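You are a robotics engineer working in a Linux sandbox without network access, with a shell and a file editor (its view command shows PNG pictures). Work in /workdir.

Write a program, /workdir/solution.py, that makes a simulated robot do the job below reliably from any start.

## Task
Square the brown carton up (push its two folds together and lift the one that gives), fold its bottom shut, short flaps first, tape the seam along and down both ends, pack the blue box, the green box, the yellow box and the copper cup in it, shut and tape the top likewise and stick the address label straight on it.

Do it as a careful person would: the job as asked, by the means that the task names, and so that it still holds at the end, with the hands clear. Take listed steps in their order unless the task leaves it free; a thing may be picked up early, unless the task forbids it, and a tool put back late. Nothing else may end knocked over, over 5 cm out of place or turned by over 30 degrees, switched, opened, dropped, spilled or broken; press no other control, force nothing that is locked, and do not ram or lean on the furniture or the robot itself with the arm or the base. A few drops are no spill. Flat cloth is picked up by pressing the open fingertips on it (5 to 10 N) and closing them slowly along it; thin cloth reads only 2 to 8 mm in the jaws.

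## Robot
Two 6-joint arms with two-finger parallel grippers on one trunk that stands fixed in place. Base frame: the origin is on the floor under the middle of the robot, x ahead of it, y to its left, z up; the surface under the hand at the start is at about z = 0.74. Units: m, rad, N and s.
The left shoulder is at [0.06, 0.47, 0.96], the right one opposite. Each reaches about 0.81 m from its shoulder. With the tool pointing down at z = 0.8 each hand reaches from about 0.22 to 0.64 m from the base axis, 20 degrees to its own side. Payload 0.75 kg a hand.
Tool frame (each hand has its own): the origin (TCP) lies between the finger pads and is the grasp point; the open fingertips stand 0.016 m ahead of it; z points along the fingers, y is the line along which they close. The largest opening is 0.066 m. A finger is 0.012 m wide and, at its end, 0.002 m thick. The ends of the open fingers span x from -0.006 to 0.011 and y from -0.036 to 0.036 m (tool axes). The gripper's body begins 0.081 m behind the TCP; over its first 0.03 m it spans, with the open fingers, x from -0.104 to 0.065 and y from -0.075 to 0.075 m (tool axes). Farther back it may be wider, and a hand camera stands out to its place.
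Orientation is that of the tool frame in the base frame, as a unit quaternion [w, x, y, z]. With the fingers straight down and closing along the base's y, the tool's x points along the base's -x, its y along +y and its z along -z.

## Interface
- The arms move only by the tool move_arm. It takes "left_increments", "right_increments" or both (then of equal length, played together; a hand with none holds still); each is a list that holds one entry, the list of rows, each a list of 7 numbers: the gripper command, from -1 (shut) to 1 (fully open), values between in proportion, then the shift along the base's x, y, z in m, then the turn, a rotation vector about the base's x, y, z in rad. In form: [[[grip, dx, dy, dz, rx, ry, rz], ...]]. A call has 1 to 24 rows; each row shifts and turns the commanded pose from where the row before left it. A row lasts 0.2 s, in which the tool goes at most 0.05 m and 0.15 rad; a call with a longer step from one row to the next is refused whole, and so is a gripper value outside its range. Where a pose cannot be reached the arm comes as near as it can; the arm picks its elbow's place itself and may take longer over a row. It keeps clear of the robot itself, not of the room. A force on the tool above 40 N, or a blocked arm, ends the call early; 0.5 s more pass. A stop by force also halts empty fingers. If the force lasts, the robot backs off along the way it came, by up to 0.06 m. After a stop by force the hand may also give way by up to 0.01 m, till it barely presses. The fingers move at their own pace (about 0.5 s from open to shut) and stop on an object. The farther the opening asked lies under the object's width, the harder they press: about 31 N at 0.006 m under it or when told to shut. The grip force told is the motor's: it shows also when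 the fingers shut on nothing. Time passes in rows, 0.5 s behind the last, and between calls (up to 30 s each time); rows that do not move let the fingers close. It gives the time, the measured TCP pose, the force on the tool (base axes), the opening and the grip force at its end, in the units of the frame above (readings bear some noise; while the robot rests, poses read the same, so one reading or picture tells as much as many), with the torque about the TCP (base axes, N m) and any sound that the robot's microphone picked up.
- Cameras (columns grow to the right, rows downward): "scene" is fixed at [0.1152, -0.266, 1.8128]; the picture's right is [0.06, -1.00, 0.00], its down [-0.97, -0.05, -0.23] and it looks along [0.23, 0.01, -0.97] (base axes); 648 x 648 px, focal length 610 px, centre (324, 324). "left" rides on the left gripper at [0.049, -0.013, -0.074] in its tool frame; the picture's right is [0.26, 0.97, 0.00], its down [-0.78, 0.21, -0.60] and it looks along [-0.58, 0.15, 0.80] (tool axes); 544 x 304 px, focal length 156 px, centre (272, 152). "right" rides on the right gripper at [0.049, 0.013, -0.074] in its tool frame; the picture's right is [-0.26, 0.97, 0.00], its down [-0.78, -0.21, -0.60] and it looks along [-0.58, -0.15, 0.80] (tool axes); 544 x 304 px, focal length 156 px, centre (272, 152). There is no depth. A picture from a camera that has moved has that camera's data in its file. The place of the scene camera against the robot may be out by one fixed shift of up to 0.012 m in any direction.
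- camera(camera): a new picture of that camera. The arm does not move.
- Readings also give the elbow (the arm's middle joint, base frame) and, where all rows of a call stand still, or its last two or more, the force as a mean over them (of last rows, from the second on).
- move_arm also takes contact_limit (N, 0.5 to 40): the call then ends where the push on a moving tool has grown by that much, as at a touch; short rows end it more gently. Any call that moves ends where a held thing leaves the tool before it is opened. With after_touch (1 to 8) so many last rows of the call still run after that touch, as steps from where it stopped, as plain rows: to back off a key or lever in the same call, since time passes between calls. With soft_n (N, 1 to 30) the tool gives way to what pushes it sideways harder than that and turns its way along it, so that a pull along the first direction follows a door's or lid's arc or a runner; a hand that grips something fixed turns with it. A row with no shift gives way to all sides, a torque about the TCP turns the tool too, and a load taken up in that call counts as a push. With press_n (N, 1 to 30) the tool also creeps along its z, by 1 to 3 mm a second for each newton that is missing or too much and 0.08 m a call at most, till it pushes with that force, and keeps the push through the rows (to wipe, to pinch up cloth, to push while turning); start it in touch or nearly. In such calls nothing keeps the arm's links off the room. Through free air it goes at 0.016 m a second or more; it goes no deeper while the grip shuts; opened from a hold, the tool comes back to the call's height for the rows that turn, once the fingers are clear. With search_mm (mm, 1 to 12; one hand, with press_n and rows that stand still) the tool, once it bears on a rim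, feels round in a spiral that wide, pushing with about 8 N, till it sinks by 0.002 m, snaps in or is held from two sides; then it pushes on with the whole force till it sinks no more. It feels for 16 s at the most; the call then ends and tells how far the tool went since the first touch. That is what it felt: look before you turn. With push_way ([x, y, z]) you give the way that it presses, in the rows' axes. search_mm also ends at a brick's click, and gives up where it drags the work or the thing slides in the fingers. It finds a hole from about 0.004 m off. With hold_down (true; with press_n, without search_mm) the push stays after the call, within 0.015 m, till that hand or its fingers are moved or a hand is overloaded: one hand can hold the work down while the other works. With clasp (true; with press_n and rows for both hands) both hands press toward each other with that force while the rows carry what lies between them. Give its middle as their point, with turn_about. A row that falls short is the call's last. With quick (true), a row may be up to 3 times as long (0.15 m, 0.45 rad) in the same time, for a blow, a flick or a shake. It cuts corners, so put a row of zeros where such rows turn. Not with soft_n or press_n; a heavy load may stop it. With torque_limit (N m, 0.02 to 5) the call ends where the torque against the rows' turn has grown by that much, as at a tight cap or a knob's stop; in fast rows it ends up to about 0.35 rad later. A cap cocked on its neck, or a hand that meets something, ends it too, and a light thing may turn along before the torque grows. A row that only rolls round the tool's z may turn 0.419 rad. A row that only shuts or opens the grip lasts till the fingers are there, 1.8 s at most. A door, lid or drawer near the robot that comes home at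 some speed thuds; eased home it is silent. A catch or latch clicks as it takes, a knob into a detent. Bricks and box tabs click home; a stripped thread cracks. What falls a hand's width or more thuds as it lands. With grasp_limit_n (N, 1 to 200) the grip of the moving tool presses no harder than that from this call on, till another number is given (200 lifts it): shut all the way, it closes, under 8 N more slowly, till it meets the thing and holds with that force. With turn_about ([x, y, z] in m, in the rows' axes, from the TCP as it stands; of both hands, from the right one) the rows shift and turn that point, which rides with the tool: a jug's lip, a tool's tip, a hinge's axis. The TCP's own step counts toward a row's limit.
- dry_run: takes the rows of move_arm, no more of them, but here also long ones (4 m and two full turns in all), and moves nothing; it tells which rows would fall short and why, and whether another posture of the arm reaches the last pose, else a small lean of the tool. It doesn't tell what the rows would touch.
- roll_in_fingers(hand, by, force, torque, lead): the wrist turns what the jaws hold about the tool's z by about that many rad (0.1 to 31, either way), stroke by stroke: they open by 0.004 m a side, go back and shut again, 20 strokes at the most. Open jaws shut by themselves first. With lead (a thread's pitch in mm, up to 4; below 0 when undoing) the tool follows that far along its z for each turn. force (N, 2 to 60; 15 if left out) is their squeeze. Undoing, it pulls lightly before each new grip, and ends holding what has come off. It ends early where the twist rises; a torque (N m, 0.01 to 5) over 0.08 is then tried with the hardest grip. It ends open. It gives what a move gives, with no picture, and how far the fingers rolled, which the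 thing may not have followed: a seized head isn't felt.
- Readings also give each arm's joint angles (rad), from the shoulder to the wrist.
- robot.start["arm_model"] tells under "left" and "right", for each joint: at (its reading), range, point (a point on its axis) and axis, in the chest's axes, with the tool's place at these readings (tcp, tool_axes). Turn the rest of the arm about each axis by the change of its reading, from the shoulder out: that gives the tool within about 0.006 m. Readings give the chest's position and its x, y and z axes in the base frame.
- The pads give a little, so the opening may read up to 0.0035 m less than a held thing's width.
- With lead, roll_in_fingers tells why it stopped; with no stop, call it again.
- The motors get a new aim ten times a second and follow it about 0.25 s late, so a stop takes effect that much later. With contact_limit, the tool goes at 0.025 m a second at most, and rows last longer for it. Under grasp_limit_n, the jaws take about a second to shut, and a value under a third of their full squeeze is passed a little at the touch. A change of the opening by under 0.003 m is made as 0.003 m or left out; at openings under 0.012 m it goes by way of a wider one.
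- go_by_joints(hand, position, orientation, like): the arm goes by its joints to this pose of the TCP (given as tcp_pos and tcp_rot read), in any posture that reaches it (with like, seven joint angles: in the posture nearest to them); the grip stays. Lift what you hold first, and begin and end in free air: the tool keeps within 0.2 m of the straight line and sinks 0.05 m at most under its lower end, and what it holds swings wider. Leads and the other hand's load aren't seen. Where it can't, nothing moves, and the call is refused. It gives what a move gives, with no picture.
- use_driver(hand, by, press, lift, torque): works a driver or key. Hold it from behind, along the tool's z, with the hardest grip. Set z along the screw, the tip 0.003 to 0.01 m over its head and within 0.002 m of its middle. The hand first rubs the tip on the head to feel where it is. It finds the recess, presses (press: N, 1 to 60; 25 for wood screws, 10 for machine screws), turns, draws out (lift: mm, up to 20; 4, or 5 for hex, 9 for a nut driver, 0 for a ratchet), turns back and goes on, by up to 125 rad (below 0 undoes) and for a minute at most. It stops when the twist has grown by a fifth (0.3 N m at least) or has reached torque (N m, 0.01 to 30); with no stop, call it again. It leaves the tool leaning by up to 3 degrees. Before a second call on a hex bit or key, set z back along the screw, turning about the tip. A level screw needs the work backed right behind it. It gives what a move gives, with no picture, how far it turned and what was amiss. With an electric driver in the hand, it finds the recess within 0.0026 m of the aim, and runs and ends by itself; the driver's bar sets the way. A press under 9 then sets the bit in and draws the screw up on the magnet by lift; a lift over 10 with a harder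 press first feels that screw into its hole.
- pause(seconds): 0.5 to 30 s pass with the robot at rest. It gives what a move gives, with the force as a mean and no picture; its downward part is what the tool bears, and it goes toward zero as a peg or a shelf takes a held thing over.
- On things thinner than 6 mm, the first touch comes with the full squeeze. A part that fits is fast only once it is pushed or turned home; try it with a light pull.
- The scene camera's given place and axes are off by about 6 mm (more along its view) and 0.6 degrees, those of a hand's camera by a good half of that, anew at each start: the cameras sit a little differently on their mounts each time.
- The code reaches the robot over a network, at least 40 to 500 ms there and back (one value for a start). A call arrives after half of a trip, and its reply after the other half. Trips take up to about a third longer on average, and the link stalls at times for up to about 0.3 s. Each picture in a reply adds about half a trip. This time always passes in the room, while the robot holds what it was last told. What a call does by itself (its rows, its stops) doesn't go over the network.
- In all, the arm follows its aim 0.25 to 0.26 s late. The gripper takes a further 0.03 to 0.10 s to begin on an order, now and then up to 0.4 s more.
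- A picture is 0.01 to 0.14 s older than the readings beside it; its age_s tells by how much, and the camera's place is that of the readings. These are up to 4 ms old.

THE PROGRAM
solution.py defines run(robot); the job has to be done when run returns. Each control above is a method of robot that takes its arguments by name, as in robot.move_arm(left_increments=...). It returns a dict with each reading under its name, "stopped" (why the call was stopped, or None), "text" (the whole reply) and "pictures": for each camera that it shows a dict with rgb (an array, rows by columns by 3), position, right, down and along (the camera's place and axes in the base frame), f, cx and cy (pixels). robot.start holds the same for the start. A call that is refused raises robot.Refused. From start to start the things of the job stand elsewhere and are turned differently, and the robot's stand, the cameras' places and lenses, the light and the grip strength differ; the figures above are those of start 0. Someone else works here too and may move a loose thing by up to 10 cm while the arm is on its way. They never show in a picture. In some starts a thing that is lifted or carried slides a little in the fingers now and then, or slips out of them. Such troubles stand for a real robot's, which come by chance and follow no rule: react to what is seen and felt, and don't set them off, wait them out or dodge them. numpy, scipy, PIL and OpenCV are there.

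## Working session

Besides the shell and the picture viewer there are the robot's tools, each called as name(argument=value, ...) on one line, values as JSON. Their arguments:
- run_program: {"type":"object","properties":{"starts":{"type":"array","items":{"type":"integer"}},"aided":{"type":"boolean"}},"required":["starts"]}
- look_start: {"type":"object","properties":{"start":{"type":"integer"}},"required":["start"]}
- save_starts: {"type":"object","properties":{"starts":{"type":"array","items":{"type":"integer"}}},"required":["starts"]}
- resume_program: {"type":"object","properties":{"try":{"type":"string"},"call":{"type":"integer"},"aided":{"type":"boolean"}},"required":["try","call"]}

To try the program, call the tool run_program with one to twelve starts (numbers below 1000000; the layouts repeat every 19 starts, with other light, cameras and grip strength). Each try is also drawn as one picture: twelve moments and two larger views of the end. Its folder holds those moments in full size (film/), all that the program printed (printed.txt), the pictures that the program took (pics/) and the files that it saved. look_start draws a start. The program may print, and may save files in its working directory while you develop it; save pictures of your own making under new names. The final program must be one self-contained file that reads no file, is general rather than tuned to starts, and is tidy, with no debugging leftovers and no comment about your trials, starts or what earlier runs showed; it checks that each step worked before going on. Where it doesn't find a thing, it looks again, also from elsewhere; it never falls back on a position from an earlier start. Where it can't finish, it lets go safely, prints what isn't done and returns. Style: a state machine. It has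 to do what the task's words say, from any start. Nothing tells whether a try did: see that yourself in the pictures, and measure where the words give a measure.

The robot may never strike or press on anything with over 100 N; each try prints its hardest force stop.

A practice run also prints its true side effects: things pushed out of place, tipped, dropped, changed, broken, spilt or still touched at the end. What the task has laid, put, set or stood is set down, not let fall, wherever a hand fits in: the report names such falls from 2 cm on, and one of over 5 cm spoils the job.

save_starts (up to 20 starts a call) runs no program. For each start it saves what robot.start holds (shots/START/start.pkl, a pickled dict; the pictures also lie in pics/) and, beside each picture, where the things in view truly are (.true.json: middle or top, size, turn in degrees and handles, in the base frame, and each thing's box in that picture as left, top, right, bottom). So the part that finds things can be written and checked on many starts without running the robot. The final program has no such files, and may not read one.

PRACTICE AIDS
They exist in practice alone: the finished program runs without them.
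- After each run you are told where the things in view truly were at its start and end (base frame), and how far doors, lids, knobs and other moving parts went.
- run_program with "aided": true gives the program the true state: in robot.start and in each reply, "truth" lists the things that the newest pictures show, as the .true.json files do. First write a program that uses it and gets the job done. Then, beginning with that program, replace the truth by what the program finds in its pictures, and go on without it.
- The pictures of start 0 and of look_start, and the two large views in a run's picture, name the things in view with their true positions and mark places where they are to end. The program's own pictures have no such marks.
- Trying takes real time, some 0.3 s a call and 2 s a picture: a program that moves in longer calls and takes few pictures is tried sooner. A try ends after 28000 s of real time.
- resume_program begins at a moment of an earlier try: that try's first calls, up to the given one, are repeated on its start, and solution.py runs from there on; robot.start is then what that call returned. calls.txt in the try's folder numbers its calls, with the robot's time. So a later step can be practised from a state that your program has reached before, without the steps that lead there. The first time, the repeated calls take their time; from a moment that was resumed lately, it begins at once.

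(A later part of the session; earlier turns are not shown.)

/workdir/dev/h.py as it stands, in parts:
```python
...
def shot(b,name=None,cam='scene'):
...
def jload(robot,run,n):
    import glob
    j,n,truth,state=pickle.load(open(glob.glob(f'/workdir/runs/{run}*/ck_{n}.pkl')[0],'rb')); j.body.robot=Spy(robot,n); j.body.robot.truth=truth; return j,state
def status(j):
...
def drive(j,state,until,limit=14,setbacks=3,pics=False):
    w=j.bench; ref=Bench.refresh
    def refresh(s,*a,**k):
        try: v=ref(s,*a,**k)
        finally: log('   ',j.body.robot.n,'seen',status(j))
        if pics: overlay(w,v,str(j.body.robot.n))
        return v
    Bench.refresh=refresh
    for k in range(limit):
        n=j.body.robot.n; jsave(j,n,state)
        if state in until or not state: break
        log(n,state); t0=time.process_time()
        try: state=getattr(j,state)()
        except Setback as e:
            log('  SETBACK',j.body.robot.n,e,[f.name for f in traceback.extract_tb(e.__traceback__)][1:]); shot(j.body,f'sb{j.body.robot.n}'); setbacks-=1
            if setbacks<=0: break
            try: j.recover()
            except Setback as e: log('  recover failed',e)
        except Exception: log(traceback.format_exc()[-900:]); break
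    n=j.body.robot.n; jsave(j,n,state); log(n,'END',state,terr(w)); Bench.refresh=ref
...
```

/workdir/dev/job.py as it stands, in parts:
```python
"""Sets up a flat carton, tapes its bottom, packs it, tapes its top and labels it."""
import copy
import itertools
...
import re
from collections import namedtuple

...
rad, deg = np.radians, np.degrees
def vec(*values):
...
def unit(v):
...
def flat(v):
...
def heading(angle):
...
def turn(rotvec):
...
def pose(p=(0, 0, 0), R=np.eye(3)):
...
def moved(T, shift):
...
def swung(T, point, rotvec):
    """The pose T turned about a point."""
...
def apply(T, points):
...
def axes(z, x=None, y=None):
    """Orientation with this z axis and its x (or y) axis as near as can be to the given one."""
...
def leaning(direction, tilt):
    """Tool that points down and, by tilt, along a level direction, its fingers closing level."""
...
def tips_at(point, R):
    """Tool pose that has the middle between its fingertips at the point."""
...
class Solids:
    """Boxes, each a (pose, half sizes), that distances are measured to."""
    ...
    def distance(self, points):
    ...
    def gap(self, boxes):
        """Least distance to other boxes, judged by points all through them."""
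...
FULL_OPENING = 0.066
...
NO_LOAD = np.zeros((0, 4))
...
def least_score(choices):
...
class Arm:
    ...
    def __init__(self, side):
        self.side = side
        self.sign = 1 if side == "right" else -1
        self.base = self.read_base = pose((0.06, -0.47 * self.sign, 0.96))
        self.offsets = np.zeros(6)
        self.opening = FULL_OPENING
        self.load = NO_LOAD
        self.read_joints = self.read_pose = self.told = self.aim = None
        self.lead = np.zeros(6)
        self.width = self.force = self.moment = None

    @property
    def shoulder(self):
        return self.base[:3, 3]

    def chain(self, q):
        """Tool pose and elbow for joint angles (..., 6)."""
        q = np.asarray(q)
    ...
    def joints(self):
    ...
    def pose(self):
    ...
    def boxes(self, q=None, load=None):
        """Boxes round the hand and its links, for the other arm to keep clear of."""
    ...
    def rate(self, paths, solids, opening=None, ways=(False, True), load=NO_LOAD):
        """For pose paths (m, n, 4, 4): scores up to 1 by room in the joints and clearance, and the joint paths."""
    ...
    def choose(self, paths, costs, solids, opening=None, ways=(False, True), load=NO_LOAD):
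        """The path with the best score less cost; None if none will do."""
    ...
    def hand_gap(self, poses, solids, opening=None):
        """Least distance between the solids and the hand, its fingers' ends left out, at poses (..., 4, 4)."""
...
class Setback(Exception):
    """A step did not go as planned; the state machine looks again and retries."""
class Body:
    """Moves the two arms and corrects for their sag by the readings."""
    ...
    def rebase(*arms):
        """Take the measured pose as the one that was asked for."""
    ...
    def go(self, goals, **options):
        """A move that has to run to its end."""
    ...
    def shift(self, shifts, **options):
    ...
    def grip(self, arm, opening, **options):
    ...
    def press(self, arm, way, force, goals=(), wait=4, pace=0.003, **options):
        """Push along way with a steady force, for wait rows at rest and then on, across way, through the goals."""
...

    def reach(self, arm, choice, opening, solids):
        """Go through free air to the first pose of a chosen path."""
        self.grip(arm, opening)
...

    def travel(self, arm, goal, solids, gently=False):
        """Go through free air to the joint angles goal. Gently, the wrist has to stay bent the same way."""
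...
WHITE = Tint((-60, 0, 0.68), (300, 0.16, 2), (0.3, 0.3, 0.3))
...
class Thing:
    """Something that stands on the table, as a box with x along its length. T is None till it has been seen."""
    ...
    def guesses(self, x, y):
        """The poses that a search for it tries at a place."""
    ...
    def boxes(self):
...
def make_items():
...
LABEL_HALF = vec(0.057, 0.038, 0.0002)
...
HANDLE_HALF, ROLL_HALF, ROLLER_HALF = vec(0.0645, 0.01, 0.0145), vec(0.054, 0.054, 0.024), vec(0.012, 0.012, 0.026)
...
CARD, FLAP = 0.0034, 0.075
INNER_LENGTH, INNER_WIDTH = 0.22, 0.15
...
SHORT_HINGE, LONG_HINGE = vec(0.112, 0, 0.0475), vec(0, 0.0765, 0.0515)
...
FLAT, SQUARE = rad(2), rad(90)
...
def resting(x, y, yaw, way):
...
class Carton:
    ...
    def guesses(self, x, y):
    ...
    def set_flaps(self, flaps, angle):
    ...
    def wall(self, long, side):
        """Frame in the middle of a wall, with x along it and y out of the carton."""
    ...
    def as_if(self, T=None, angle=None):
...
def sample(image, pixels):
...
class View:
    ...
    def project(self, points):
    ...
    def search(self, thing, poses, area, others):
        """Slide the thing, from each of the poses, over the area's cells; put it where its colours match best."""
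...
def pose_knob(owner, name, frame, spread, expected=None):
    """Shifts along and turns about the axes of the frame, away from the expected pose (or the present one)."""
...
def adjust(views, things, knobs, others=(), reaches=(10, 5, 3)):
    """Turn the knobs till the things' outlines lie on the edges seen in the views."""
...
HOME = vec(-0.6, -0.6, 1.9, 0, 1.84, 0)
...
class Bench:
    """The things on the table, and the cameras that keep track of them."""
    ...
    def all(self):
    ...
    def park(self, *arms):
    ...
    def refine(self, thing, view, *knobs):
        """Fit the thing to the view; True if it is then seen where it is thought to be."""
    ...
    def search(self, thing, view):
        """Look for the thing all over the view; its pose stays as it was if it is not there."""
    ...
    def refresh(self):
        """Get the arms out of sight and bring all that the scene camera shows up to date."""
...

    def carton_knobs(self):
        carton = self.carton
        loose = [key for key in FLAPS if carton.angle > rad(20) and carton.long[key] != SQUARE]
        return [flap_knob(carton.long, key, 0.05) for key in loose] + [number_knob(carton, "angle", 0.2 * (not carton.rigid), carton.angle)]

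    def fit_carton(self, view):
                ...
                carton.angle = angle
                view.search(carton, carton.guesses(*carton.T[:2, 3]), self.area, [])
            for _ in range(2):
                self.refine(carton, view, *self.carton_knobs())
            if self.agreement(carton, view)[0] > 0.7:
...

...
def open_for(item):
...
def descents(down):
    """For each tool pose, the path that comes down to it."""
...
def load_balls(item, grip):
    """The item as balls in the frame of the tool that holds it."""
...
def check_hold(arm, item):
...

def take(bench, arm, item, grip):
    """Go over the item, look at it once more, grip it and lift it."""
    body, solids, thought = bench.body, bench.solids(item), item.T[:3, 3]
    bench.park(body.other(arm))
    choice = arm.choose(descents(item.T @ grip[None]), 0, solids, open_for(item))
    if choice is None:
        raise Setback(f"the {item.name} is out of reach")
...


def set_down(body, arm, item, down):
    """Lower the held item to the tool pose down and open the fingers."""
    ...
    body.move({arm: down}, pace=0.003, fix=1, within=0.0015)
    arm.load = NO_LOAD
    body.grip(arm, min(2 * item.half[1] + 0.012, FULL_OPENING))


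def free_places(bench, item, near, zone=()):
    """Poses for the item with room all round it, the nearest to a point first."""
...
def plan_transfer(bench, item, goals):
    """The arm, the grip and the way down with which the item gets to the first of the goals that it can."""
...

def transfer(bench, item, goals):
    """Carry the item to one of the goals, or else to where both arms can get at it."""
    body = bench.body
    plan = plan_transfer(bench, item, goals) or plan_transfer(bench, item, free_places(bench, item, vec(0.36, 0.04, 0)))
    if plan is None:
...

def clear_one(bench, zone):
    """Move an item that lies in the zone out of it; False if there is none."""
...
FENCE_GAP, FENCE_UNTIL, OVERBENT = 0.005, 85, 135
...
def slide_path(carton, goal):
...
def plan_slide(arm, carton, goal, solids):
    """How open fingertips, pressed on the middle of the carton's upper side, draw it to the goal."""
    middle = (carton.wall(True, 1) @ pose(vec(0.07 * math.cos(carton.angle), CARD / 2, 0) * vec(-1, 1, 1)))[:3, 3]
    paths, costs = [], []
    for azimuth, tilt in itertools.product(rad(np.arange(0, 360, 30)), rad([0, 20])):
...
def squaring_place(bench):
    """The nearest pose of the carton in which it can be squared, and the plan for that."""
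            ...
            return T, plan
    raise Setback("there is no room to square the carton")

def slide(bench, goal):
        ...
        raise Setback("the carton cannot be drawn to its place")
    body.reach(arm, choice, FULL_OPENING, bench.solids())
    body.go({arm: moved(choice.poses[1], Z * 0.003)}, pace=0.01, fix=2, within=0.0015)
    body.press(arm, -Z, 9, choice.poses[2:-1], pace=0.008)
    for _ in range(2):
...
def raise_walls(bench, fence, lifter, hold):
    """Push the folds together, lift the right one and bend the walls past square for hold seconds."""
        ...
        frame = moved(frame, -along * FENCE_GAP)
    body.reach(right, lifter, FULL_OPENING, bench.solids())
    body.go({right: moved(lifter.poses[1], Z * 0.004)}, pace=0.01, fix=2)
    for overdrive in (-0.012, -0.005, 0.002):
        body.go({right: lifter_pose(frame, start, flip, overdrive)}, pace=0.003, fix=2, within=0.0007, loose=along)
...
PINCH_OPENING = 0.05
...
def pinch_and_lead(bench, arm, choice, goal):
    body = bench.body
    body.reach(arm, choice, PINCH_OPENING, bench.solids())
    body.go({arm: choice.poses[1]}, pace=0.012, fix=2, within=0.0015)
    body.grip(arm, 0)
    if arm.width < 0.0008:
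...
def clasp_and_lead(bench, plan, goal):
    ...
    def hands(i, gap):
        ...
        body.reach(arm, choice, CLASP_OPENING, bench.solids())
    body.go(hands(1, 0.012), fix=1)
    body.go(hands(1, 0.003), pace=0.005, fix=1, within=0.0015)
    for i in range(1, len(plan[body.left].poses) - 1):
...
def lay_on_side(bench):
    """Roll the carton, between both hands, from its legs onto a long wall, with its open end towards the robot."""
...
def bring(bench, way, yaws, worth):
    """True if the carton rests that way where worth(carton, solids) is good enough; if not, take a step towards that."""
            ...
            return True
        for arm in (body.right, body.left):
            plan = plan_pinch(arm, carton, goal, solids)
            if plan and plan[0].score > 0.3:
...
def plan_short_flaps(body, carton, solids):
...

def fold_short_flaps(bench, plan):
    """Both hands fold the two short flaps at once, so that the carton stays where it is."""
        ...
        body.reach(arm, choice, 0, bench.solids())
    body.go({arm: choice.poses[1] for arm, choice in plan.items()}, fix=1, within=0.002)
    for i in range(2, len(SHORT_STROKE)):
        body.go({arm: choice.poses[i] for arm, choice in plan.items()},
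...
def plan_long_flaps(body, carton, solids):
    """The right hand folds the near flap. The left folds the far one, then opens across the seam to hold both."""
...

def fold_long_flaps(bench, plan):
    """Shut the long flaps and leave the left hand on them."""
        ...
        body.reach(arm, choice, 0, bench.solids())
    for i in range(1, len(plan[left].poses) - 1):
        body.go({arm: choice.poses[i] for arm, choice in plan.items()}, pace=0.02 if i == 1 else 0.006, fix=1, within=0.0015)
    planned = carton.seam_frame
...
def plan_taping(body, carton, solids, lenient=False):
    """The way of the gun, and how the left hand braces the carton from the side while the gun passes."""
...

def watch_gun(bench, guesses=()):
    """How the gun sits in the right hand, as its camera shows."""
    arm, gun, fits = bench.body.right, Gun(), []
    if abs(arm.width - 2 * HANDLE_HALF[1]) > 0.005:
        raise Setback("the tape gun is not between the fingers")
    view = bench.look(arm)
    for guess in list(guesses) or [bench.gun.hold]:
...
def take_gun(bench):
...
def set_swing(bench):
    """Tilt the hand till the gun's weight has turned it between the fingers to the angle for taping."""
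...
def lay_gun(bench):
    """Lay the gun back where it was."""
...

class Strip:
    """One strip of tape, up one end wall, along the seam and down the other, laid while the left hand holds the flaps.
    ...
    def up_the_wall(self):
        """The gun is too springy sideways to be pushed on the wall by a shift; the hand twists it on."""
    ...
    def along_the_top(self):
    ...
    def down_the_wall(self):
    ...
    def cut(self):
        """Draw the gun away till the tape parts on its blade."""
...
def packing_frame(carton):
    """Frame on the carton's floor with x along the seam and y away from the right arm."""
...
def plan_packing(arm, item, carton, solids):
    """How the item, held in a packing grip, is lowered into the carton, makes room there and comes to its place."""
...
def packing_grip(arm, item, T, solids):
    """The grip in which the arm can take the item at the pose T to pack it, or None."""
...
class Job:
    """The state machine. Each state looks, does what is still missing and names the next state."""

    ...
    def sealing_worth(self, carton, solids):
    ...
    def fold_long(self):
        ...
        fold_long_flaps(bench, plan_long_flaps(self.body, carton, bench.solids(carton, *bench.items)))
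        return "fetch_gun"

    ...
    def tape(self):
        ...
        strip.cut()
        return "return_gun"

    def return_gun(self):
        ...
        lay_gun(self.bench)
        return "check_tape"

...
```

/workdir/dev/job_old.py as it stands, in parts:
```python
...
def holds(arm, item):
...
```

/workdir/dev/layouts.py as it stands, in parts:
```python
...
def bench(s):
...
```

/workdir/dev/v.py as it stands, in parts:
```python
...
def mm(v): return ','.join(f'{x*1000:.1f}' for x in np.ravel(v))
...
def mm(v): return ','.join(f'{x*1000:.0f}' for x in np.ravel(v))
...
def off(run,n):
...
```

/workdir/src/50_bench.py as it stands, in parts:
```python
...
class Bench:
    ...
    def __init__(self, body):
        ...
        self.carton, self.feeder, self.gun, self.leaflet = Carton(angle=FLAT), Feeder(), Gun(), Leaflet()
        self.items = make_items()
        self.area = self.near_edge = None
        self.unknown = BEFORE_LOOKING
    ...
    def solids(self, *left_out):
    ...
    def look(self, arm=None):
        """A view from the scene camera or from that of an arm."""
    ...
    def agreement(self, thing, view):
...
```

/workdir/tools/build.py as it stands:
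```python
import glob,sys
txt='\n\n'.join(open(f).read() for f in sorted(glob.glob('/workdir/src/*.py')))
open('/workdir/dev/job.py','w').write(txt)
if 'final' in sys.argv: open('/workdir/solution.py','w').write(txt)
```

```bash
cd /workdir; cat > src/80_label.py <<'E'
# ---------------------------------------------------------------- labelling

# The fingertips hold the label this far from its middle; it goes on the top this far from the seam, towards the front.
LABEL_HELD, LABEL_ASIDE = 0.044, 0.028
LABEL_OPENING, LETTING_GO = 0.03, 0.012
LABEL_DROOP = rad(14)


def label_place(carton):
    """Where the label is to lie; its x points to the end that the left hand holds."""
    frame = carton.seam_frame
    return moved(frame @ pose(Z * CARD / 2, turn(Z * math.pi)), carton.T[:3, 1] * -LABEL_ASIDE)


def laying_path(place, grip):
    """The label's far end touches first; the hand comes down on an arc round it, lets go and draws back."""
    length = LABEL_HALF[0] + LABEL_HELD
    shifts = [Z * height - X * 0.55 * min(height, 0.06) ** 2 / length for height in (0.1, 0.06, 0.04, 0.02, 0.006)]
    return [place @ moved(grip, shift) for shift in shifts + [(0, 0, 0.01), (0.03, 0, 0.012), (0.06, 0, 0.06)]]


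def plan_label(arm, feeder, carton, solids):
    """How the hand takes the label off the feeder by its end, and how it lays it on the carton."""
    grips, costs = [], []
    for tilt, skew, flip in itertools.product(rad([26, 33, 40]), rad([0, 15, -15, 30, -30]), (1, -1)):
        grips.append(tips_at(X * LABEL_HELD, turn(-Y * tilt) @ turn(Z * skew) @ axes(-X, y=flip * Z)))
        costs.append(tilt - rad(26) + 0.5 * abs(skew))
    shifts = (0.04, 0, 0.04), (0.035, 0, 0), (0, 0, 0), (0.02, 0, 0.03), (0.04, 0, 0.14)
    taking = np.array([[feeder.label @ moved(grip, shift) for shift in shifts] for grip in grips])
    laying = np.array([laying_path(label_place(carton), grip) for grip in grips])
    costs = np.where(arm.hand_gap(laying, Solids(carton.boxes()), 0).min(1) > 0.002, costs, np.inf)
    plans = []
    for way in (False, True):
        scores = np.minimum(*(arm.rate(paths, solids, LABEL_OPENING, (way,))[0] for paths in (taking, laying))) - costs
        i = np.argmax(scores)
        plans.append([arm.choose(paths[i:i + 1], costs[i], solids, LABEL_OPENING, (way,)) for paths in (taking, laying)])
    return max(plans, key=least_score)


def plan_dab(arm, point, solids, opening):
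    """How the fingertips come down on a point, side by side across the label."""
    paths, costs = [], []
    for way, tilt in itertools.product((0, math.pi), rad([0, 12, -12, 24, -24])):
        paths.append([point @ tips_at(Z * height, leaning(heading(way), tilt)) for height in (0.025, 0.006)])
        costs.append(abs(tilt))
    return arm.choose(paths, np.array(costs), solids, opening, ways=(False,))


def dab(body, arm, choice, **options):
    body.go({arm: choice.poses[1]}, pace=0.01, fix=2, within=0.002)
    body.press(arm, -Z, 8, wait=8, **options)


def take_label(bench, taking):
    body, arm = bench.body, bench.body.left
    body.reach(arm, taking, LABEL_OPENING, bench.solids())
    for T in taking.poses[1:3]:
        body.go({arm: T}, pace=0.008, fix=3)
    body.grip(arm, 0)
    body.go({arm: list(taking.poses[3:])}, pace=0.008)
    arm.load = np.array([(0, 0, 0.06, 0.04)])


def watch_label(bench, grip):
    """The grip as the scene camera shows it: the label hangs from the fingers, and is thought of as bent level."""
    arm, label = bench.body.left, bench.label
    level = arm.pose @ np.linalg.inv(grip)
    label.T = swung(level, arm.tip, level[:3, 1] * -(math.acos(abs(grip[2, 1])) + LABEL_DROOP))
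    view = bench.look()
    adjust([view], [label], [pose_knob(label, "T", pose(arm.tip, level[:3, :3]), (0.003, 0.004, 0.001, 0.02, 0.1, 0.15))])
    if view.agreement(label, [])[0] < 0.3:
        raise Setback("the label is not seen in the hand")
    normal = label.T[:3, 2]
    return np.linalg.inv(swung(label.T, arm.tip, unit(np.cross(normal, Z)) * math.acos(normal[2]))) @ arm.pose


def lay_label(bench, laying):
    """The left hand lays the label down, and the right holds it there while the left lets go."""
    body, place = bench.body, label_place(bench.carton)
    left, right = body.arms
    body.travel(left, laying.joints[0], bench.solids(), gently=True)
    body.go({left: laying.poses[0]}, fix=2)
    path = laying_path(place, watch_label(bench, np.linalg.inv(place) @ moved(laying.poses[5], Z * -0.01)))
    left.load = NO_LOAD
    for T in path[:5]:
        body.go({left: T}, pace=0.006, fix=2)
    holding = plan_dab(right, place @ pose(X * -0.04), bench.solids(bench.carton) + left.boxes(), 0)
    if holding:
        body.reach(right, holding, 0, bench.solids())
        dab(body, right, holding, hold_down=True)
    left.opening = LETTING_GO
    body.go({left: [path[5], path[5], path[5], path[6]]}, pace=0.004)
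    body.go({left: path[7]}, pace=0.01, fix=1, within=0.005)
    if holding:
        body.go({right: holding.poses[0]}, fix=1, within=0.005)


def press_label(bench):
    """Dab the label down all over; wiping would drag the carton along."""
    body, arm = bench.body, bench.body.right
    for i, (opening, along) in enumerate(itertools.product((0.016, 0.054), np.linspace(-0.047, 0.047, 6))):
        choice = plan_dab(arm, bench.label.T @ pose(X * along), bench.solids(bench.carton), opening)
        if choice is None:
            raise Setback("the label is out of reach")
        if np.abs(choice.joints[0] - arm.joints).max() > 0.5 or arm.opening != opening:
            body.reach(arm, choice, opening, bench.solids())
        body.go({arm: choice.poses[0]})
        dab(body, arm, choice)
        body.go({arm: choice.poses[0]})
E
python3 - <<'E'
import re
p='/workdir/src/50_bench.py'; s=open(p).read()
s=s.replace("        self.items = make_items()\n","        self.items, self.label = make_items(), Thing(\"label\", 2 * LABEL_HALF, WHITE)\n")
open(p,'w').write(s)
E
python3 tools/build.py; cat > /tmp/a.py <<'E'
from v import *
j=off('096',608); bench=j.bench; body=j.body; left,right=body.arms; C=bench.carton
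C.rigid=True; S=bench.solids(C,*bench.items)
xs=np.arange(.30,.47,.02); ys=np.arange(-.3,-.09,.02)
for yaw in(-30,-36,-42,-48,-54):
    print('yaw',yaw)
    for x in xs:
        r1='';r2='';r3=''
        for y in ys:
            c=C.as_if(resting(x,y,rad(yaw),UPRIGHT)); c.set_flaps(c.short,SQUARE)
            f=lambda s:'.' if s<0 else str(min(9,int(s*10)))
            r1+=f(j.sealing_worth(c,S)); r3+=f(least_score(plan_short_flaps(body,c,S).values())); c.set_flaps(c.long,SQUARE); r2+=f(least_score(plan_label(left,bench.feeder,c,S)))
        print(' %.2f'%x,r1,r2,r3)
E
time tools/py /tmp/a.py
```

```text
yaw -30
 0.30 ........... ..112444444 ......46666
 0.32 ........... ..333444444 ......39975
 0.34 ........... ..244666666 .......53..
 0.36 ........... ..566666666 ...........
 0.38 ........... ..366888888 ...........
 0.40 ........... ..165888888 ...........
 0.42 ........... ...54888888 ...........
 0.44 ........... ...24688888 ...........
 0.46 ........... ....3488888 ...........
yaw -36
 0.30 ........... .1224444444 ......88888
 0.32 ........... ..436666666 ......79999
 0.34 ........... .3546666666 ......59997
 0.36 ........... .1468888888 ......3653.
 0.38 ....444443. ..348888888 ...........
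 0.40 ........... ..218888888 ...........
 0.42 ........... ....6888888 ...........
 0.44 ........... ....4888888 ...........
 0.46 ........... .....788887 ...........
yaw -42
 0.30 ........... .2144444444 .....599999
 0.32 ........... .2166666666 .....499999
 0.34 ........... ..477777777 .....299999
 0.36 ..2222222.. ..388888888 ......79998
 0.38 ..5588764.. ...78888888 ......48653
 0.40 ..3333333.. ...58888776 ...........
 0.42 ........... ...38877666 ...........
 0.44 ........... ....6766666 ...........
 0.46 ........... ....3656666 ...........
yaw -48
 0.30 ........... ..566666665 .....899987
 0.32 ........... .3566666555 .....799876
 0.34 ........... ..788777666 .....598765
 0.36 .367883.... ..677666666 .....398754
 0.38 ..66885.... ..366666666 ......77654
 0.40 .146786.... ...55666666 ......46543
 0.42 ...2222.... ...44666666 .......3...
 0.44 ........... ....3566666 ...........
 0.46 ........... .....366666 ...........
yaw -54
 0.30 ........... .4544444444 ....4876543
 0.32 ........... .5554444444 ....376543.
 0.34 14573...... .3466666666 .....65442.
 0.36 .2554...... ..356666666 .....5543..
 0.38 ..355...... ..236666666 ......43...
 0.40 ...35...... ....6666666 ......42...
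 0.42 ....3...... ....5666666 ......2....
 0.44 ........... ....2666666 ...........
 0.46 ........... ....2566666 ...........
real	0m23.324s
user	0m22.681s
sys	0m0.289s
```

```bash
cd /workdir; cat > src/90_job.py <<'E'
# ---------------------------------------------------------------- the job

STEPS = ["square the carton", "fold and tape the bottom", "pack the carton", "fold and tape the top", "stick the label on"]
MOST_VISITS, MOST_SETBACKS = 24, 25


class Job:
    """The state machine. Each state looks, does what is still missing and names the next state."""

    def __init__(self, robot):
        self.body = Body(robot)
        self.bench = Bench(self.body)
        self.hold, self.strips, self.steps_done = 20, 0, 0

    def run(self):
        state, visits, setbacks = "survey", Counter(), 0
        while state != "done":
            visits[state, self.steps_done] += 1
            if visits[state, self.steps_done] > MOST_VISITS or setbacks > MOST_SETBACKS:
                return self.give_up()
            try:
                state = getattr(self, state)()
            except Setback as setback:
                print(f"{state}: {setback}")
                setbacks += 1
                state = self.recover(state)
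        print("The carton is packed, taped and labelled.")

    def survey(self):
        self.bench.survey()
        return "square"

    def square(self):
        bench, carton = self.bench, self.bench.carton
        bench.refresh()
        if deg(carton.angle) > 85:
            self.steps_done = 1
            return "fold_short"
        goal, (fence, lifter) = squaring_place(bench)
        zone = [box for T in slide_path(carton, goal) for box in carton.as_if(T).boxes()]
        zone += carton.as_if(goal, rad(OVERBENT)).boxes() + [box for q in (fence.joints[1:3] if fence else []) for box in self.body.left.boxes(q)]
        if clear_one(bench, zone):
            return "square"
        if goal is not carton.T:
            slide(bench, goal)
        else:
            raise_walls(bench, fence, lifter, self.hold)
        return "square"

    def labelling_worth(self, carton, solids):
        shut = carton.as_if()
        shut.set_flaps(shut.short, SQUARE)
        shut.set_flaps(shut.long, SQUARE)
        return 0.3 + least_score(plan_label(self.body.left, self.bench.feeder, shut, solids))

    def sealing_worth(self, carton, solids):
        score = least_score(plan_long_flaps(self.body, carton, solids).values())
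        if score > 0:
            score = min(score, least_score(plan_taping(self.body, carton, solids).values()))
        if score > 0 and carton.rigid:
            score = min(score, max(self.labelling_worth(carton, solids), 0.3))
        return score

    def folding_worth(self, carton, solids):
        score = least_score(plan_short_flaps(self.body, carton, solids).values())
        return score if score < 0.5 else min(score, 0.5 + max(self.sealing_worth(carton, solids), 0) / 2)

    def fold_short(self):
        bench, carton = self.bench, self.bench.carton
        bench.refresh()
        if not bring(bench, UPRIGHT if carton.rigid else BOTTOM_UP, (-90, -80, -70, -54, -48, -42), self.folding_worth):
            return "fold_short"
        fold_short_flaps(bench, plan_short_flaps(self.body, carton, bench.solids(carton, *bench.items)))
        return "fold_long"

    def fold_long(self):
        bench, carton = self.bench, self.bench.carton
        bench.refresh()
        if not bring(bench, UPRIGHT if carton.rigid else BOTTOM_UP, range(-54, -29, 4), self.sealing_worth):
            return "fold_long"
        fold_long_flaps(bench, plan_long_flaps(self.body, carton, bench.solids(carton, *bench.items)))
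        self.strips = 0
        return "fetch_gun"

    def check_flaps(self):
        """Long flaps that have hardly been bent were jammed by the short ones."""
        carton = self.bench.carton
        self.bench.fit_flaps()
        return "fold_long" if min(carton.long[carton.upper_end, side] for side in (1, -1)) > rad(22) else "fold_short"

    def fetch_gun(self):
        take_gun(self.bench)
        return "tape"

    def tape(self):
        self.strips += 1
        set_swing(self.bench)
        strip = Strip(self.bench)
        strip.look()
        strip.up_the_wall()
        strip.along_the_top()
        strip.down_the_wall()
        strip.cut()
        return "return_gun"

    def return_gun(self):
        self.bench.park(self.body.left)
        lay_gun(self.bench)
        return "check_tape"

    def check_tape(self):
        bench, carton = self.bench, self.bench.carton
        if not seam_is_taped(bench.fit_flaps(), carton):
            return "fold_long"
        self.steps_done += 1
        if carton.rigid:
            return "label"
        carton.rigid = True
        return "pack"

    def packing_worth(self, carton, solids):
        return least_score(plan_packing(self.body.right, item, carton, solids) for item in make_items())

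    def pack(self):
        bench = self.bench
        bench.refresh()
        if not bench.items:
            self.steps_done = 3
            return "fold_short"
        if bring(bench, UPRIGHT, range(-30, 11, 8), self.packing_worth) and pack(bench, bench.items[0]):
            bench.items.pop(0)
        return "pack"

    def label(self):
        bench, carton = self.bench, self.bench.carton
        bench.refresh()
        if not bring(bench, UPRIGHT, range(-60, -29, 10), self.labelling_worth):
            return "label"
        taking, laying = plan_label(self.body.left, bench.feeder, carton, bench.solids(carton))
        take_label(bench, taking)
        lay_label(bench, laying)
        return "press_label"

    def press_label(self):
        bench = self.bench
        view = bench.refresh()
        bench.label.T = label_place(bench.carton)
        if not bench.refine(bench.label, view):
            return "label"
        press_label(bench)
        return "finish"

    def finish(self):
        self.bench.refresh()
        return "done"

    def recover(self, state):
        """Free the hands after a setback, and name the state to go on with."""
        body, bench = self.body, self.bench
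        with_gun = bench.gun.T is None and bench.gun.home is not None and holds_gun(body.right)
        if with_gun and state != "return_gun" and self.strips < 3:
            body.back_off(body.right)
            return "tape"
        if bench.gun.T is None and not with_gun:
            bench.gun.T = bench.gun.home
        for arm in body.arms:
            with contextlib.suppress(Setback):
                let_go(bench, arm, keep=with_gun and arm is body.right)
        if with_gun:
            return "return_gun"
        return {"fold_long": "check_flaps", "fetch_gun": "check_flaps", "tape": "check_flaps",
                "return_gun": "check_tape", "label": "press_label"}.get(state, state)

    def give_up(self):
        with contextlib.suppress(Setback):
            if self.recover("return_gun") == "return_gun":
                self.return_gun()
            self.bench.park()
        print("Not done:", "; ".join(STEPS[self.steps_done:]))


def run(robot):
    Job(robot).run()
E
python3 - <<'E'
def sub(p,*pairs):
    p='/workdir/src/'+p; s=open(p).read()
    for a,b in zip(pairs[::2],pairs[1::2]):
        assert s.count(a)==1,(p,a,s.count(a)); s=s.replace(a,b)
    open(p,'w').write(s)
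open('/workdir/tools/sub.py','w').write('''def sub(p,*pairs):
    import glob
    p=glob.glob('/workdir/src/'+p+'*')[0]; s=open(p).read()
    for a,b in zip(pairs[::2],pairs[1::2]):
        assert s.count(a)==1,(p,a,s.count(a)); s=s.replace(a,b)
    open(p,'w').write(s)
def add(p,text):
    import glob
    p=glob.glob('/workdir/src/'+p+'*')[0]; s=open(p).read(); open(p,'w').write(s.rstrip('\\n')+'\\n'+text.rstrip('\\n')+'\\n')
''')
sub('00_head.py','import copy','import contextlib\nimport copy','import namedtuple','import Counter, namedtuple')
sub('20_arm.py','        self.load = NO_LOAD\n','        self.load, self.held = NO_LOAD, None\n')
sub('30_body.py','''    def reach(self''','''    def back_off(self, arm):
        """Draw the hand up and out of whatever it has met."""
        self.rebase(arm)
        self.shift({arm: Z * 0.02 - arm.aim[:3, 2] * 0.005}, pace=0.01)
        self.shift({arm: Z * 0.06 - flat(arm.aim[:3, 2]) * 0.02}, fix=1, within=0.005)

    def reach(self''')
sub('50_bench.py','''    def carton_knobs''','''    def confirm(self, thing):
        """Before a hand touches the thing: make sure that nobody has moved it."""
        share, count = self.agreement(thing, self.look())
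        if share < 0.45 and count > 25:
            raise Setback(f"the {thing.name} is not where it was")

    def fit_flaps(self):
        """Find out how far the upper long flaps are shut."""
        self.park()
        view, carton = self.look(), self.carton
        fits, start = [], carton.T
        for near, far in itertools.product(rad([90, 55, 25, 0]), repeat=2):
            carton.T, carton.long[carton.upper_end, -1], carton.long[carton.upper_end, 1] = start, near, far
            self.refine(carton, view, *self.carton_knobs())
            fits.append((self.agreement(carton, view)[0], copy.deepcopy(vars(carton))))
            if fits[-1][0] > 0.9:
                break
        vars(carton).update(max(fits, key=lambda fit: fit[0])[1])
        return self.refresh()

    def carton_knobs''',
'''                view.search(carton, carton.guesses(*carton.T[:2, 3]), self.area, [])
''','''                view.search(carton, carton.guesses(*carton.T[:2, 3]), self.area, [])
                carton.T = min(carton.twins(), key=lambda T: np.linalg.norm((T - expected)[:3, :3]))
''','''        carton = self.carton
        for angle in [None''','''        carton, expected = self.carton, self.carton.T
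        for angle in [None''')
sub('40_things.py','''    @property
    def way(self):''','''    def twins(self):
        """The poses in which it looks just the same."""
        middle = (heading(self.angle) - Y) * INNER_WIDTH / 2
        return [self.T, self.T @ swung(pose(), middle, Z * math.pi)] if self.angle > rad(20) else [self.T]

    @property
    def shut(self):
        return all(self.long[self.upper_end, side] > rad(75) for side in (1, -1))

    @property
    def way(self):''')
sub('55_items.py','''    body.grip(arm, 0)
    check_hold(arm, item)
    body.go({arm: moved(down, Z * 0.06)}, pace=0.015, fix=1, within=0.005)
    check_hold(arm, item)
    arm.load = load_balls(item, grip)
''','''    body.grip(arm, 0)
    check_hold(arm, item)
    arm.load, arm.held = load_balls(item, grip), (item, grip)
    body.go({arm: moved(down, Z * 0.06)}, pace=0.015, fix=1, within=0.005)
    check_hold(arm, item)
''','''    arm.load = NO_LOAD
    body.grip(arm, min(2 * item.half[1] + 0.012, FULL_OPENING))
''','''    arm.load, arm.held = NO_LOAD, None
    body.grip(arm, min(2 * item.half[1] + 0.012, FULL_OPENING))
''','''    take(bench, arm, item, grip)
    body.travel(arm, choice.joints[0], bench.solids(item))
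    item.T = choice.poses[1] @ np.linalg.inv(grip)
    set_down(body, arm, item, choice.poses[1])
    body.go({arm: choice.poses[0]}, fix=1, within=0.005)
''','''    take(bench, arm, item, grip)
    deliver(bench, arm, choice)
''','''def transfer(bench, item, goals):
    """Carry the item to one of the goals, or else to where both arms can get at it."""
    body = bench.body
''','''def deliver(bench, arm, choice):
    body, (item, grip) = bench.body, arm.held
    body.travel(arm, choice.joints[0], bench.solids(item))
    item.T = choice.poses[1] @ np.linalg.inv(grip)
    set_down(body, arm, item, choice.poses[1])
    body.go({arm: choice.poses[0]}, fix=1, within=0.005)


def let_go(bench, arm, keep=False):
    """Get the hand clear. An item that it holds is set down at a free place; with keep, the fingers stay shut."""
    body = bench.body
    body.rebase(arm)
    if arm.held and abs(arm.width - 2 * arm.held[0].half[1]) > 0.008:
        arm.held = None
    if not keep and not arm.held:
        arm.load = NO_LOAD
        body.grip(arm, min(arm.width + 0.012, FULL_OPENING))
    if np.abs(arm.read_joints - HOME).max() > 0.2:
        body.back_off(arm)
    if arm.held:
        item, grip = arm.held
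        ways = (arm.choose(descents(T @ grip[None]), 0, bench.solids(item), open_for(item)) for T in free_places(bench, item, item.T[:3, 3]))
        choice = next(filter(None, ways), None)
        if choice is None:
            raise Setback(f"there is no place for the {item.name}")
        deliver(bench, arm, choice)


def transfer(bench, item, goals):
    """Carry the item to one of the goals, or else to where both arms can get at it."""
''')
sub('58_squaring.py','''    middle = (carton.wall(True, 1) @ pose(vec(0.07 * math.cos(carton.angle), CARD / 2, 0) * vec(-1, 1, 1)))[:3, 3]
''','''    middle = apply(carton.wall(True, 1), (-0.07 * math.cos(carton.angle), CARD / 2, 0))
    if carton.shut:
        middle = Z * carton.upper_end * (LONG_HINGE[2] + CARD / 2)
''','''    body.reach(arm, choice, FULL_OPENING, bench.solids())
    body.go({arm: moved(choice.poses[1], Z * 0.003)}''','''    body.reach(arm, choice, FULL_OPENING, bench.solids())
    bench.confirm(bench.carton)
    body.go({arm: moved(choice.poses[1], Z * 0.003)}''','''    body.reach(right, lifter, FULL_OPENING, bench.solids())
''','''    body.reach(right, lifter, FULL_OPENING, bench.solids())
    bench.confirm(carton)
''')
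sub('60_turning.py','''    body.reach(arm, choice, PINCH_OPENING, bench.solids())
''','''    body.reach(arm, choice, PINCH_OPENING, bench.solids())
    bench.confirm(bench.carton)
''','''    body.go(hands(1, 0.012), fix=1)
''','''    bench.confirm(bench.carton)
    body.go(hands(1, 0.012), fix=1)
''','''        for arm in (body.right, body.left):
            plan = plan_pinch''','''        if carton.shut:
            slide(bench, goal)
            return False
        for arm in (body.right, body.left):
            plan = plan_pinch''')
sub('62_flaps.py','''    body.go({arm: choice.poses[1] for arm, choice in plan.items()}, fix=1, within=0.002)
''','''    bench.confirm(bench.carton)
    body.go({arm: choice.poses[1] for arm, choice in plan.items()}, fix=1, within=0.002)
''','''    for i in range(1, len(plan[left].poses) - 1):
''','''    bench.confirm(carton)
    for i in range(1, len(plan[left].poses) - 1):
''')
sub('65_taping.py','''def watch_gun(bench''','''def holds_gun(arm):
    return abs(arm.width - 2 * HANDLE_HALF[1]) < 0.005


def watch_gun(bench''','''    if abs(arm.width - 2 * HANDLE_HALF[1]) > 0.005:
        raise Setback("the tape gun is not between the fingers")
    view''','''    if not holds_gun(arm):
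        raise Setback("the tape gun is not between the fingers")
    view''','''    if abs(arm.width - 2 * HANDLE_HALF[1]) > 0.005:
        raise Setback("the tape gun is not between the fingers")
    gun.home''','''    if not holds_gun(arm):
        raise Setback("the tape gun is not between the fingers")
    gun.home''','''class Strip:''','''def seam_is_taped(view, carton):
    """Whether the stronger colour of the tape shows all along the seam."""
    points = [[(along, across, CARD / 2) for along in np.linspace(-0.104, 0.104, 27)] for across in (-0.055, -0.01, 0.01, 0.055)]
    colour = sample(view.hsv[..., 1], view.project(apply(carton.seam_frame, points)))
    return carton.shut and (colour[1:3].min(0) > np.median(colour[[0, 3]]) + 0.07).mean() > 0.9


class Strip:''')
E
python3 tools/build.py; cat > solution.py <<'E'
import sys; sys.path.insert(0,'/workdir/dev'); from h import *
def run(robot):
    j,s=jload(robot,'096',608); drive(j,s,['fold_short'],limit=3,setbacks=1,pics=True)
E
python3 - <<'E'
s=open('/workdir/dev/h.py').read()
s=s.replace("j.body.robot.truth=truth; return j,state","j.body.robot.truth=truth; patch(j); return j,state")
s=s.replace("            try: j.recover()\n","            try: state=j.recover(state)\n")
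s+='''
def patch(j):
    for k,v in dict(strips=0,steps_done=1).items(): vars(j).setdefault(k,v)
    for a in j.body.arms: vars(a).setdefault('held',None)
    vars(j.bench).setdefault('label',Thing("label",2*LABEL_HALF,WHITE))
'''
open('/workdir/dev/h.py','w').write(s)
E
cat > /tmp/a.py <<'E'
from v import *
j=off('096',608); bench=j.bench; body=j.body; left,right=body.arms; C=bench.carton; C.rigid=True
import job; job.clear_one=lambda b,z:print('clear',[i.name for i in b.items if Solids(z).gap(i.boxes())<.014]) or True
for l,s in ((0.012,0),):
    t=time.time(); lay_on_side(bench); print(time.time()-t)
E
tools/py /tmp/a.py
```

```text
clear ['green box', 'yellow box', 'blue box']
11.658967971801758
```

```bash
cd /workdir; sed -i 's/limit=3,setbacks=1/limit=8,setbacks=1/' solution.py
```

```text
(no output)
```

resume_program(try="096_start0", call=608, aided=true)

```text
start 0: the program ran to its end; ended at 1101 s after 249 calls; force stops 0; side effects: none; picture: runs/100_start0/film.png
truly, at the start (base frame, m): brown carton middle [0.371, -0.263, 0.742], turned -81.0 degrees; blue box middle [0.393, 0.156, 0.756], turned 113.0 degrees; brown carton inside top [0.327, -0.271, 0.818], turned -81.0 degrees; green box middle [0.287, -0.033, 0.754], turned 15.0 degrees; yellow box middle [0.393, -0.022, 0.752], turned 109.0 degrees; copper cup middle [0.239, 0.062, 0.761], turned 165.0 degrees; address label middle [0.525, 0.078, 0.815], turned -94.0 degrees; brown carton back wall middle [0.395, -0.411, 0.751], turned to 178.0 degrees (shut 90.0, open 0.0); brown carton back bottom flap middle [0.308, -0.426, 0.751], turned to 0.0 degrees (shut 90.0, open 0.0); brown carton back top flap middle [0.483, -0.396, 0.751], turned to 0.0 degrees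 (shut 90.0, open 0.0); red tape gun middle [0.397, -0.602, 0.769], turned 6.0 degrees; brown carton front bottom flap middle [0.283, -0.278, 0.742], turned to 0.0 degrees (shut 90.0, open 0.0); label feeder middle [0.551, 0.076, 0.777], turned -94.0 degrees; brown carton front top flap middle [0.458, -0.249, 0.742], turned to 0.0 degrees (shut 90.0, open 0.0); brown carton left wall middle [0.365, -0.229, 0.748], turned to 2.0 degrees (shut 90.0, open 0.0); brown carton left bottom flap middle [0.281, -0.243, 0.748], turned to 0.0 degrees (shut 90.0, open 0.0)
truly, at the end (base frame, m): brown carton middle [0.428, -0.129, 0.792], turned -7.0 degrees; blue box middle [0.388, 0.203, 0.756], turned 150.0 degrees; brown carton inside top [0.419, -0.205, 0.748], turned -7.0 degrees; green box middle [0.391, -0.18, 0.761], turned 95.0 degrees; yellow box middle [0.509, -0.085, 0.752], turned -28.0 degrees; copper cup middle [0.239, 0.062, 0.761], turned 165.0 degrees; address label middle [0.525, 0.078, 0.815], turned -94.0 degrees; brown carton front top flap middle [0.429, -0.128, 0.881], turned to -1.4 degrees (shut 90.0, open 0.0); brown carton back top flap middle [0.405, -0.28, 0.881], turned to 1.1 degrees (shut 90.0, open 0.0); brown carton right top flap middle [0.528, -0.218, 0.877], turned to -0.0 degrees (shut 90.0, open 0.0); brown carton left top flap middle [0.305, -0.191, 0.877], turned to 0.0 degrees (shut 90.0, open 0.0); brown carton back wall middle [0.404, -0.281, 0.792], turned to 88.0 degrees (shut 90.0, open 0.0); brown carton right wall middle [0.527, -0.218, 0.792], turned to 92.0 degrees (shut 90.0, open 0.0); brown carton left wall middle [0.305, -0.191, 0.792], turned to 92.0 degrees (shut 90.0, open 0.0); brown carton front bottom flap middle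 [0.424, -0.167, 0.742], turned to 90.1 degrees (shut 90.0, open 0.0); brown carton back bottom flap middle [0.409, -0.243, 0.742], turned to 90.0 degrees (shut 90.0, open 0.0)
truly, parts that move: brown carton back wall turns from 90 (shut) to 0 (open) degrees: 178 at the start, 88 to 178 on the way, 88 at the end; brown carton back bottom flap turns from 90 (shut) to 0 (open) degrees: 0 at the start, 0 to 90.3 on the way, 90 at the end; brown carton back top flap turns from 90 (shut) to 0 (open) degrees: 0 at the start, 0 to 1.2 on the way, 1.1 at the end; brown carton front bottom flap turns from 90 (shut) to 0 (open) degrees: 0 at the start, 0 to 90.2 on the way, 90.1 at the end; brown carton front top flap turns from 90 (shut) to 0 (open) degrees: 0 at the start, -6.2 to 1.5 on the way, -1.4 at the end; brown carton left wall turns from 90 (shut) to 0 (open) degrees: 2 at the start, 2 to 92 on the way, 92 at the end; brown carton left bottom flap turns from 90 (shut) to 0 (open) degrees: 0 at the start, 0 to 90 on the way, 89.8 at the end; brown carton right wall turns from 90 (shut) to 0 (open) degrees: 92 at the start, 92 to 92 on the way, 92 at the end
```

```bash
cd /workdir; cd $(ls -d runs/*|tail -1); pwd; cat log.txt
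```

```text
/workdir/runs/100_start0
608 check_tape
    612 seen C(374,-234) y-40 r0 a93/92 s90,90,0,0 l90,90,-2,2 [kb90 fb90 lb90 rb90] err cart(-2,2;-0)
612 pack
    613 seen C(374,-234) y-40 r0 a93/92 s90,90,0,0 l90,90,-2,2 [kb90 fb90 lb90 rb90] err cart(-2,2;-0)
633 pack
    637 seen C(374,-234) y-40 r0 a93/92 s90,90,0,0 l90,90,-3,2 [kb90 fb90 lb90 rb90] err cart(-2,2;-0)
656 pack
    660 seen C(374,-234) y-40 r0 a93/92 s90,90,0,0 l90,90,-3,2 [kb90 fb90 lb90 rb90] err cart(-2,2;-0)
685 pack
    692 seen C(374,-234) y-40 r0 a93/92 s90,90,0,0 l90,90,-3,2 [kb90 fb90 lb90 rb90] err cart(-2,2;-0)
736 pack
    748 seen C(464,-226) y-63 r-90 a93/92 s90,90,0,0 l90,90,-1,2 [kb90 fb90 lb90 rb90] err cart(-2,3;-0)
779 pack
    786 seen C(417,-204) y-7 r180 a93/92 s90,90,0,0 l90,90,1,-2 [kb90 fb90 lb90 rb90] err cart(-2,1;0)
813 pack
    818 seen C(417,-204) y-7 r180 a93/92 s90,90,0,0 l90,90,1,-2 [kb90 fb90 lb90 rb90] err cart(-2,1;0)
857 END pack cart(-2,1;0) labe(-0,4;0) tape(-5,2;-0) yell(-1,3;-2) blue(0,3;0) copp(-2,3;24) leaf(-0,1;0)
```

```bash
cd /workdir; cat > solution.py <<'E'
import sys; sys.path.insert(0,'/workdir/dev'); from h import *
def run(robot):
    j,s=jload(robot,'100',857); sd=J.set_down
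    def set_down(body,arm,item,down):
        sd(body,arm,item,down)
        if body.right is arm and Solids([(j.bench.carton.T,vec(.11,.07,.1))]).distance(arm.tip)<0:
            shot(body,'in'+item.name[0],'right'); P=np.linalg.inv(packing_frame(j.bench.carton))
            log('   in',' '.join(f"{n[0]}({mm(apply(P,t['centre']))})y{t['yaw']:.0f}t{t['tilt']}" for n,t in body.robot.truth.items() if n in ITEMS))
    J.set_down=set_down
    drive(j,s,['fold_short'],limit=10,setbacks=1,pics=True)
E
```

```text
(no output)
```

resume_program(try="100_start0", call=857, aided=true)

```text
start 0: the program ran to its end; ended at 1126 s after 25 calls; force stops 0; side effects: spares wicks is still touched; picture: runs/101_start0/film.png
truly, at the start (base frame, m): brown carton middle [0.371, -0.263, 0.742], turned -81.0 degrees; blue box middle [0.393, 0.156, 0.756], turned 113.0 degrees; brown carton inside top [0.327, -0.271, 0.818], turned -81.0 degrees; green box middle [0.287, -0.033, 0.754], turned 15.0 degrees; yellow box middle [0.393, -0.022, 0.752], turned 109.0 degrees; copper cup middle [0.239, 0.062, 0.761], turned 165.0 degrees; address label middle [0.525, 0.078, 0.815], turned -94.0 degrees; brown carton back wall middle [0.395, -0.411, 0.751], turned to 178.0 degrees (shut 90.0, open 0.0); brown carton back bottom flap middle [0.308, -0.426, 0.751], turned to 0.0 degrees (shut 90.0, open 0.0); brown carton back top flap middle [0.483, -0.396, 0.751], turned to 0.0 degrees (shut 90.0, open 0.0); red tape gun middle [0.397, -0.602, 0.769], turned 6.0 degrees; brown carton front bottom flap middle [0.283, -0.278, 0.742], turned to 0.0 degrees (shut 90.0, open 0.0); label feeder middle [0.551, 0.076, 0.777], turned -94.0 degrees; brown carton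 front top flap middle [0.458, -0.249, 0.742], turned to 0.0 degrees (shut 90.0, open 0.0); brown carton left wall middle [0.365, -0.229, 0.748], turned to 2.0 degrees (shut 90.0, open 0.0); brown carton left bottom flap middle [0.281, -0.243, 0.748], turned to 0.0 degrees (shut 90.0, open 0.0)
truly, at the end (base frame, m): brown carton middle [0.428, -0.129, 0.792], turned -7.0 degrees; blue box middle [0.388, 0.203, 0.756], turned 150.0 degrees; brown carton inside top [0.419, -0.205, 0.748], turned -7.0 degrees; green box middle [0.391, -0.18, 0.761], turned 95.0 degrees; yellow box middle [0.631, 0.061, 1.106], turned -21.0 degrees; copper cup middle [0.239, 0.062, 0.761], turned 165.0 degrees; address label middle [0.525, 0.078, 0.815], turned -94.0 degrees; label feeder middle [0.551, 0.076, 0.777], turned -94.0 degrees; brown carton front top flap middle [0.429, -0.128, 0.881], turned to -1.4 degrees (shut 90.0, open 0.0); brown carton right top flap middle [0.528, -0.218, 0.877], turned to -0.0 degrees (shut 90.0, open 0.0); red tape gun middle [0.4, -0.602, 0.769], turned 6.0 degrees; brown carton back top flap middle [0.405, -0.28, 0.881], turned to 1.1 degrees (shut 90.0, open 0.0); brown carton right wall middle [0.527, -0.218, 0.792], turned to 92.0 degrees (shut 90.0, open 0.0)
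truly, parts that move: brown carton back wall turns from 90 (shut) to 0 (open) degrees: 178 at the start, 88 to 178 on the way, 88 at the end; brown carton back bottom flap turns from 90 (shut) to 0 (open) degrees: 0 at the start, 0 to 90.3 on the way, 90 at the end; brown carton back top flap turns from 90 (shut) to 0 (open) degrees: 0 at the start, 0 to 1.1 on the way, 1.1 at the end; brown carton front bottom flap turns from 90 (shut) to 0 (open) degrees: 0 at the start, 0 to 90.2 on the way, 90.1 at the end; brown carton front top flap turns from 90 (shut) to 0 (open) degrees: 0 at the start, -6.2 to 1.5 on the way, -1.4 at the end; brown carton left wall turns from 90 (shut) to 0 (open) degrees: 2 at the start, 2 to 92 on the way, 92 at the end; brown carton left bottom flap turns from 90 (shut) to 0 (open) degrees: 0 at the start, 0 to 90 on the way, 89.8 at the end; brown carton right wall turns from 90 (shut) to 0 (open) degrees: 92 at the start, 92 to 92 on the way, 92 at the end
```

```bash
cd /workdir; cd $(ls -d runs/*|tail -1); pwd; cat log.txt
```

```text
/workdir/runs/101_start0
857 pack
    861 seen C(417,-204) y-7 r180 a93/92 s90,90,0,0 l90,90,1,-2 [kb90 fb90 lb90 rb90] err cart(-2,1;0)
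  SETBACK 881 the left arm refused a move: it found no way there; nothing moved ['pack', 'pack', 'transfer', 'deliver', 'travel', 'go_by_joints']
882 END pack cart(-2,1;0) labe(-0,4;0) tape(-5,2;-0) yell(-125,-142;-7) blue(0,3;0) copp(-2,3;24) leaf(-0,1;0)
```

```bash
cd /workdir; tail -8 runs/101*/calls.txt | cut -c1-220; cat > /tmp/a.py <<'E'
from v import *
j=off('101',882); bench=j.bench; body=j.body; left,right=body.arms; print(deg(left.joints))
j=off('100',857); bench=j.bench; body=j.body; left,right=body.arms; item=bench.items[0]; arm=right; solids=bench.solids(item)
goals=(T for T in free_places(bench, item, vec(0.34, -0.03, 0)) if all(packing_grip(arm, item, moved(T, Y * shift), solids) is not None for shift in (0.012, -0.005)))
a,g,c=plan_transfer(bench,item,goals); print(a.side,deg(c.joints[0]),c.score,mm(c.poses[1][:3,3]))
c=a.choose(descents(item.T@g[None]),0,solids,open_for(item)); print(deg(c.joints[0]),c.score)
E
tools/py /tmp/a.py
```

```text
874 1119.3 s move_arm
875 1120.1 s move_arm
876 1121.5 s move_arm
877 1122.9 s move_arm
878 1123.7 s move_arm
879 1124.8 s go_by_joints
880 1125.9 s go_by_joints
881 1126.1 s camera
[ 40.7   29.88  67.89  94.58 -19.1  -90.87]
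left [ 73.62  36.2  101.67 -95.93  34.54 125.95] 0.6326650306823377 336,-32,765
[ 57.77  53.87  64.86 111.77 -24.13 -96.67] 0.3193511716894507
```

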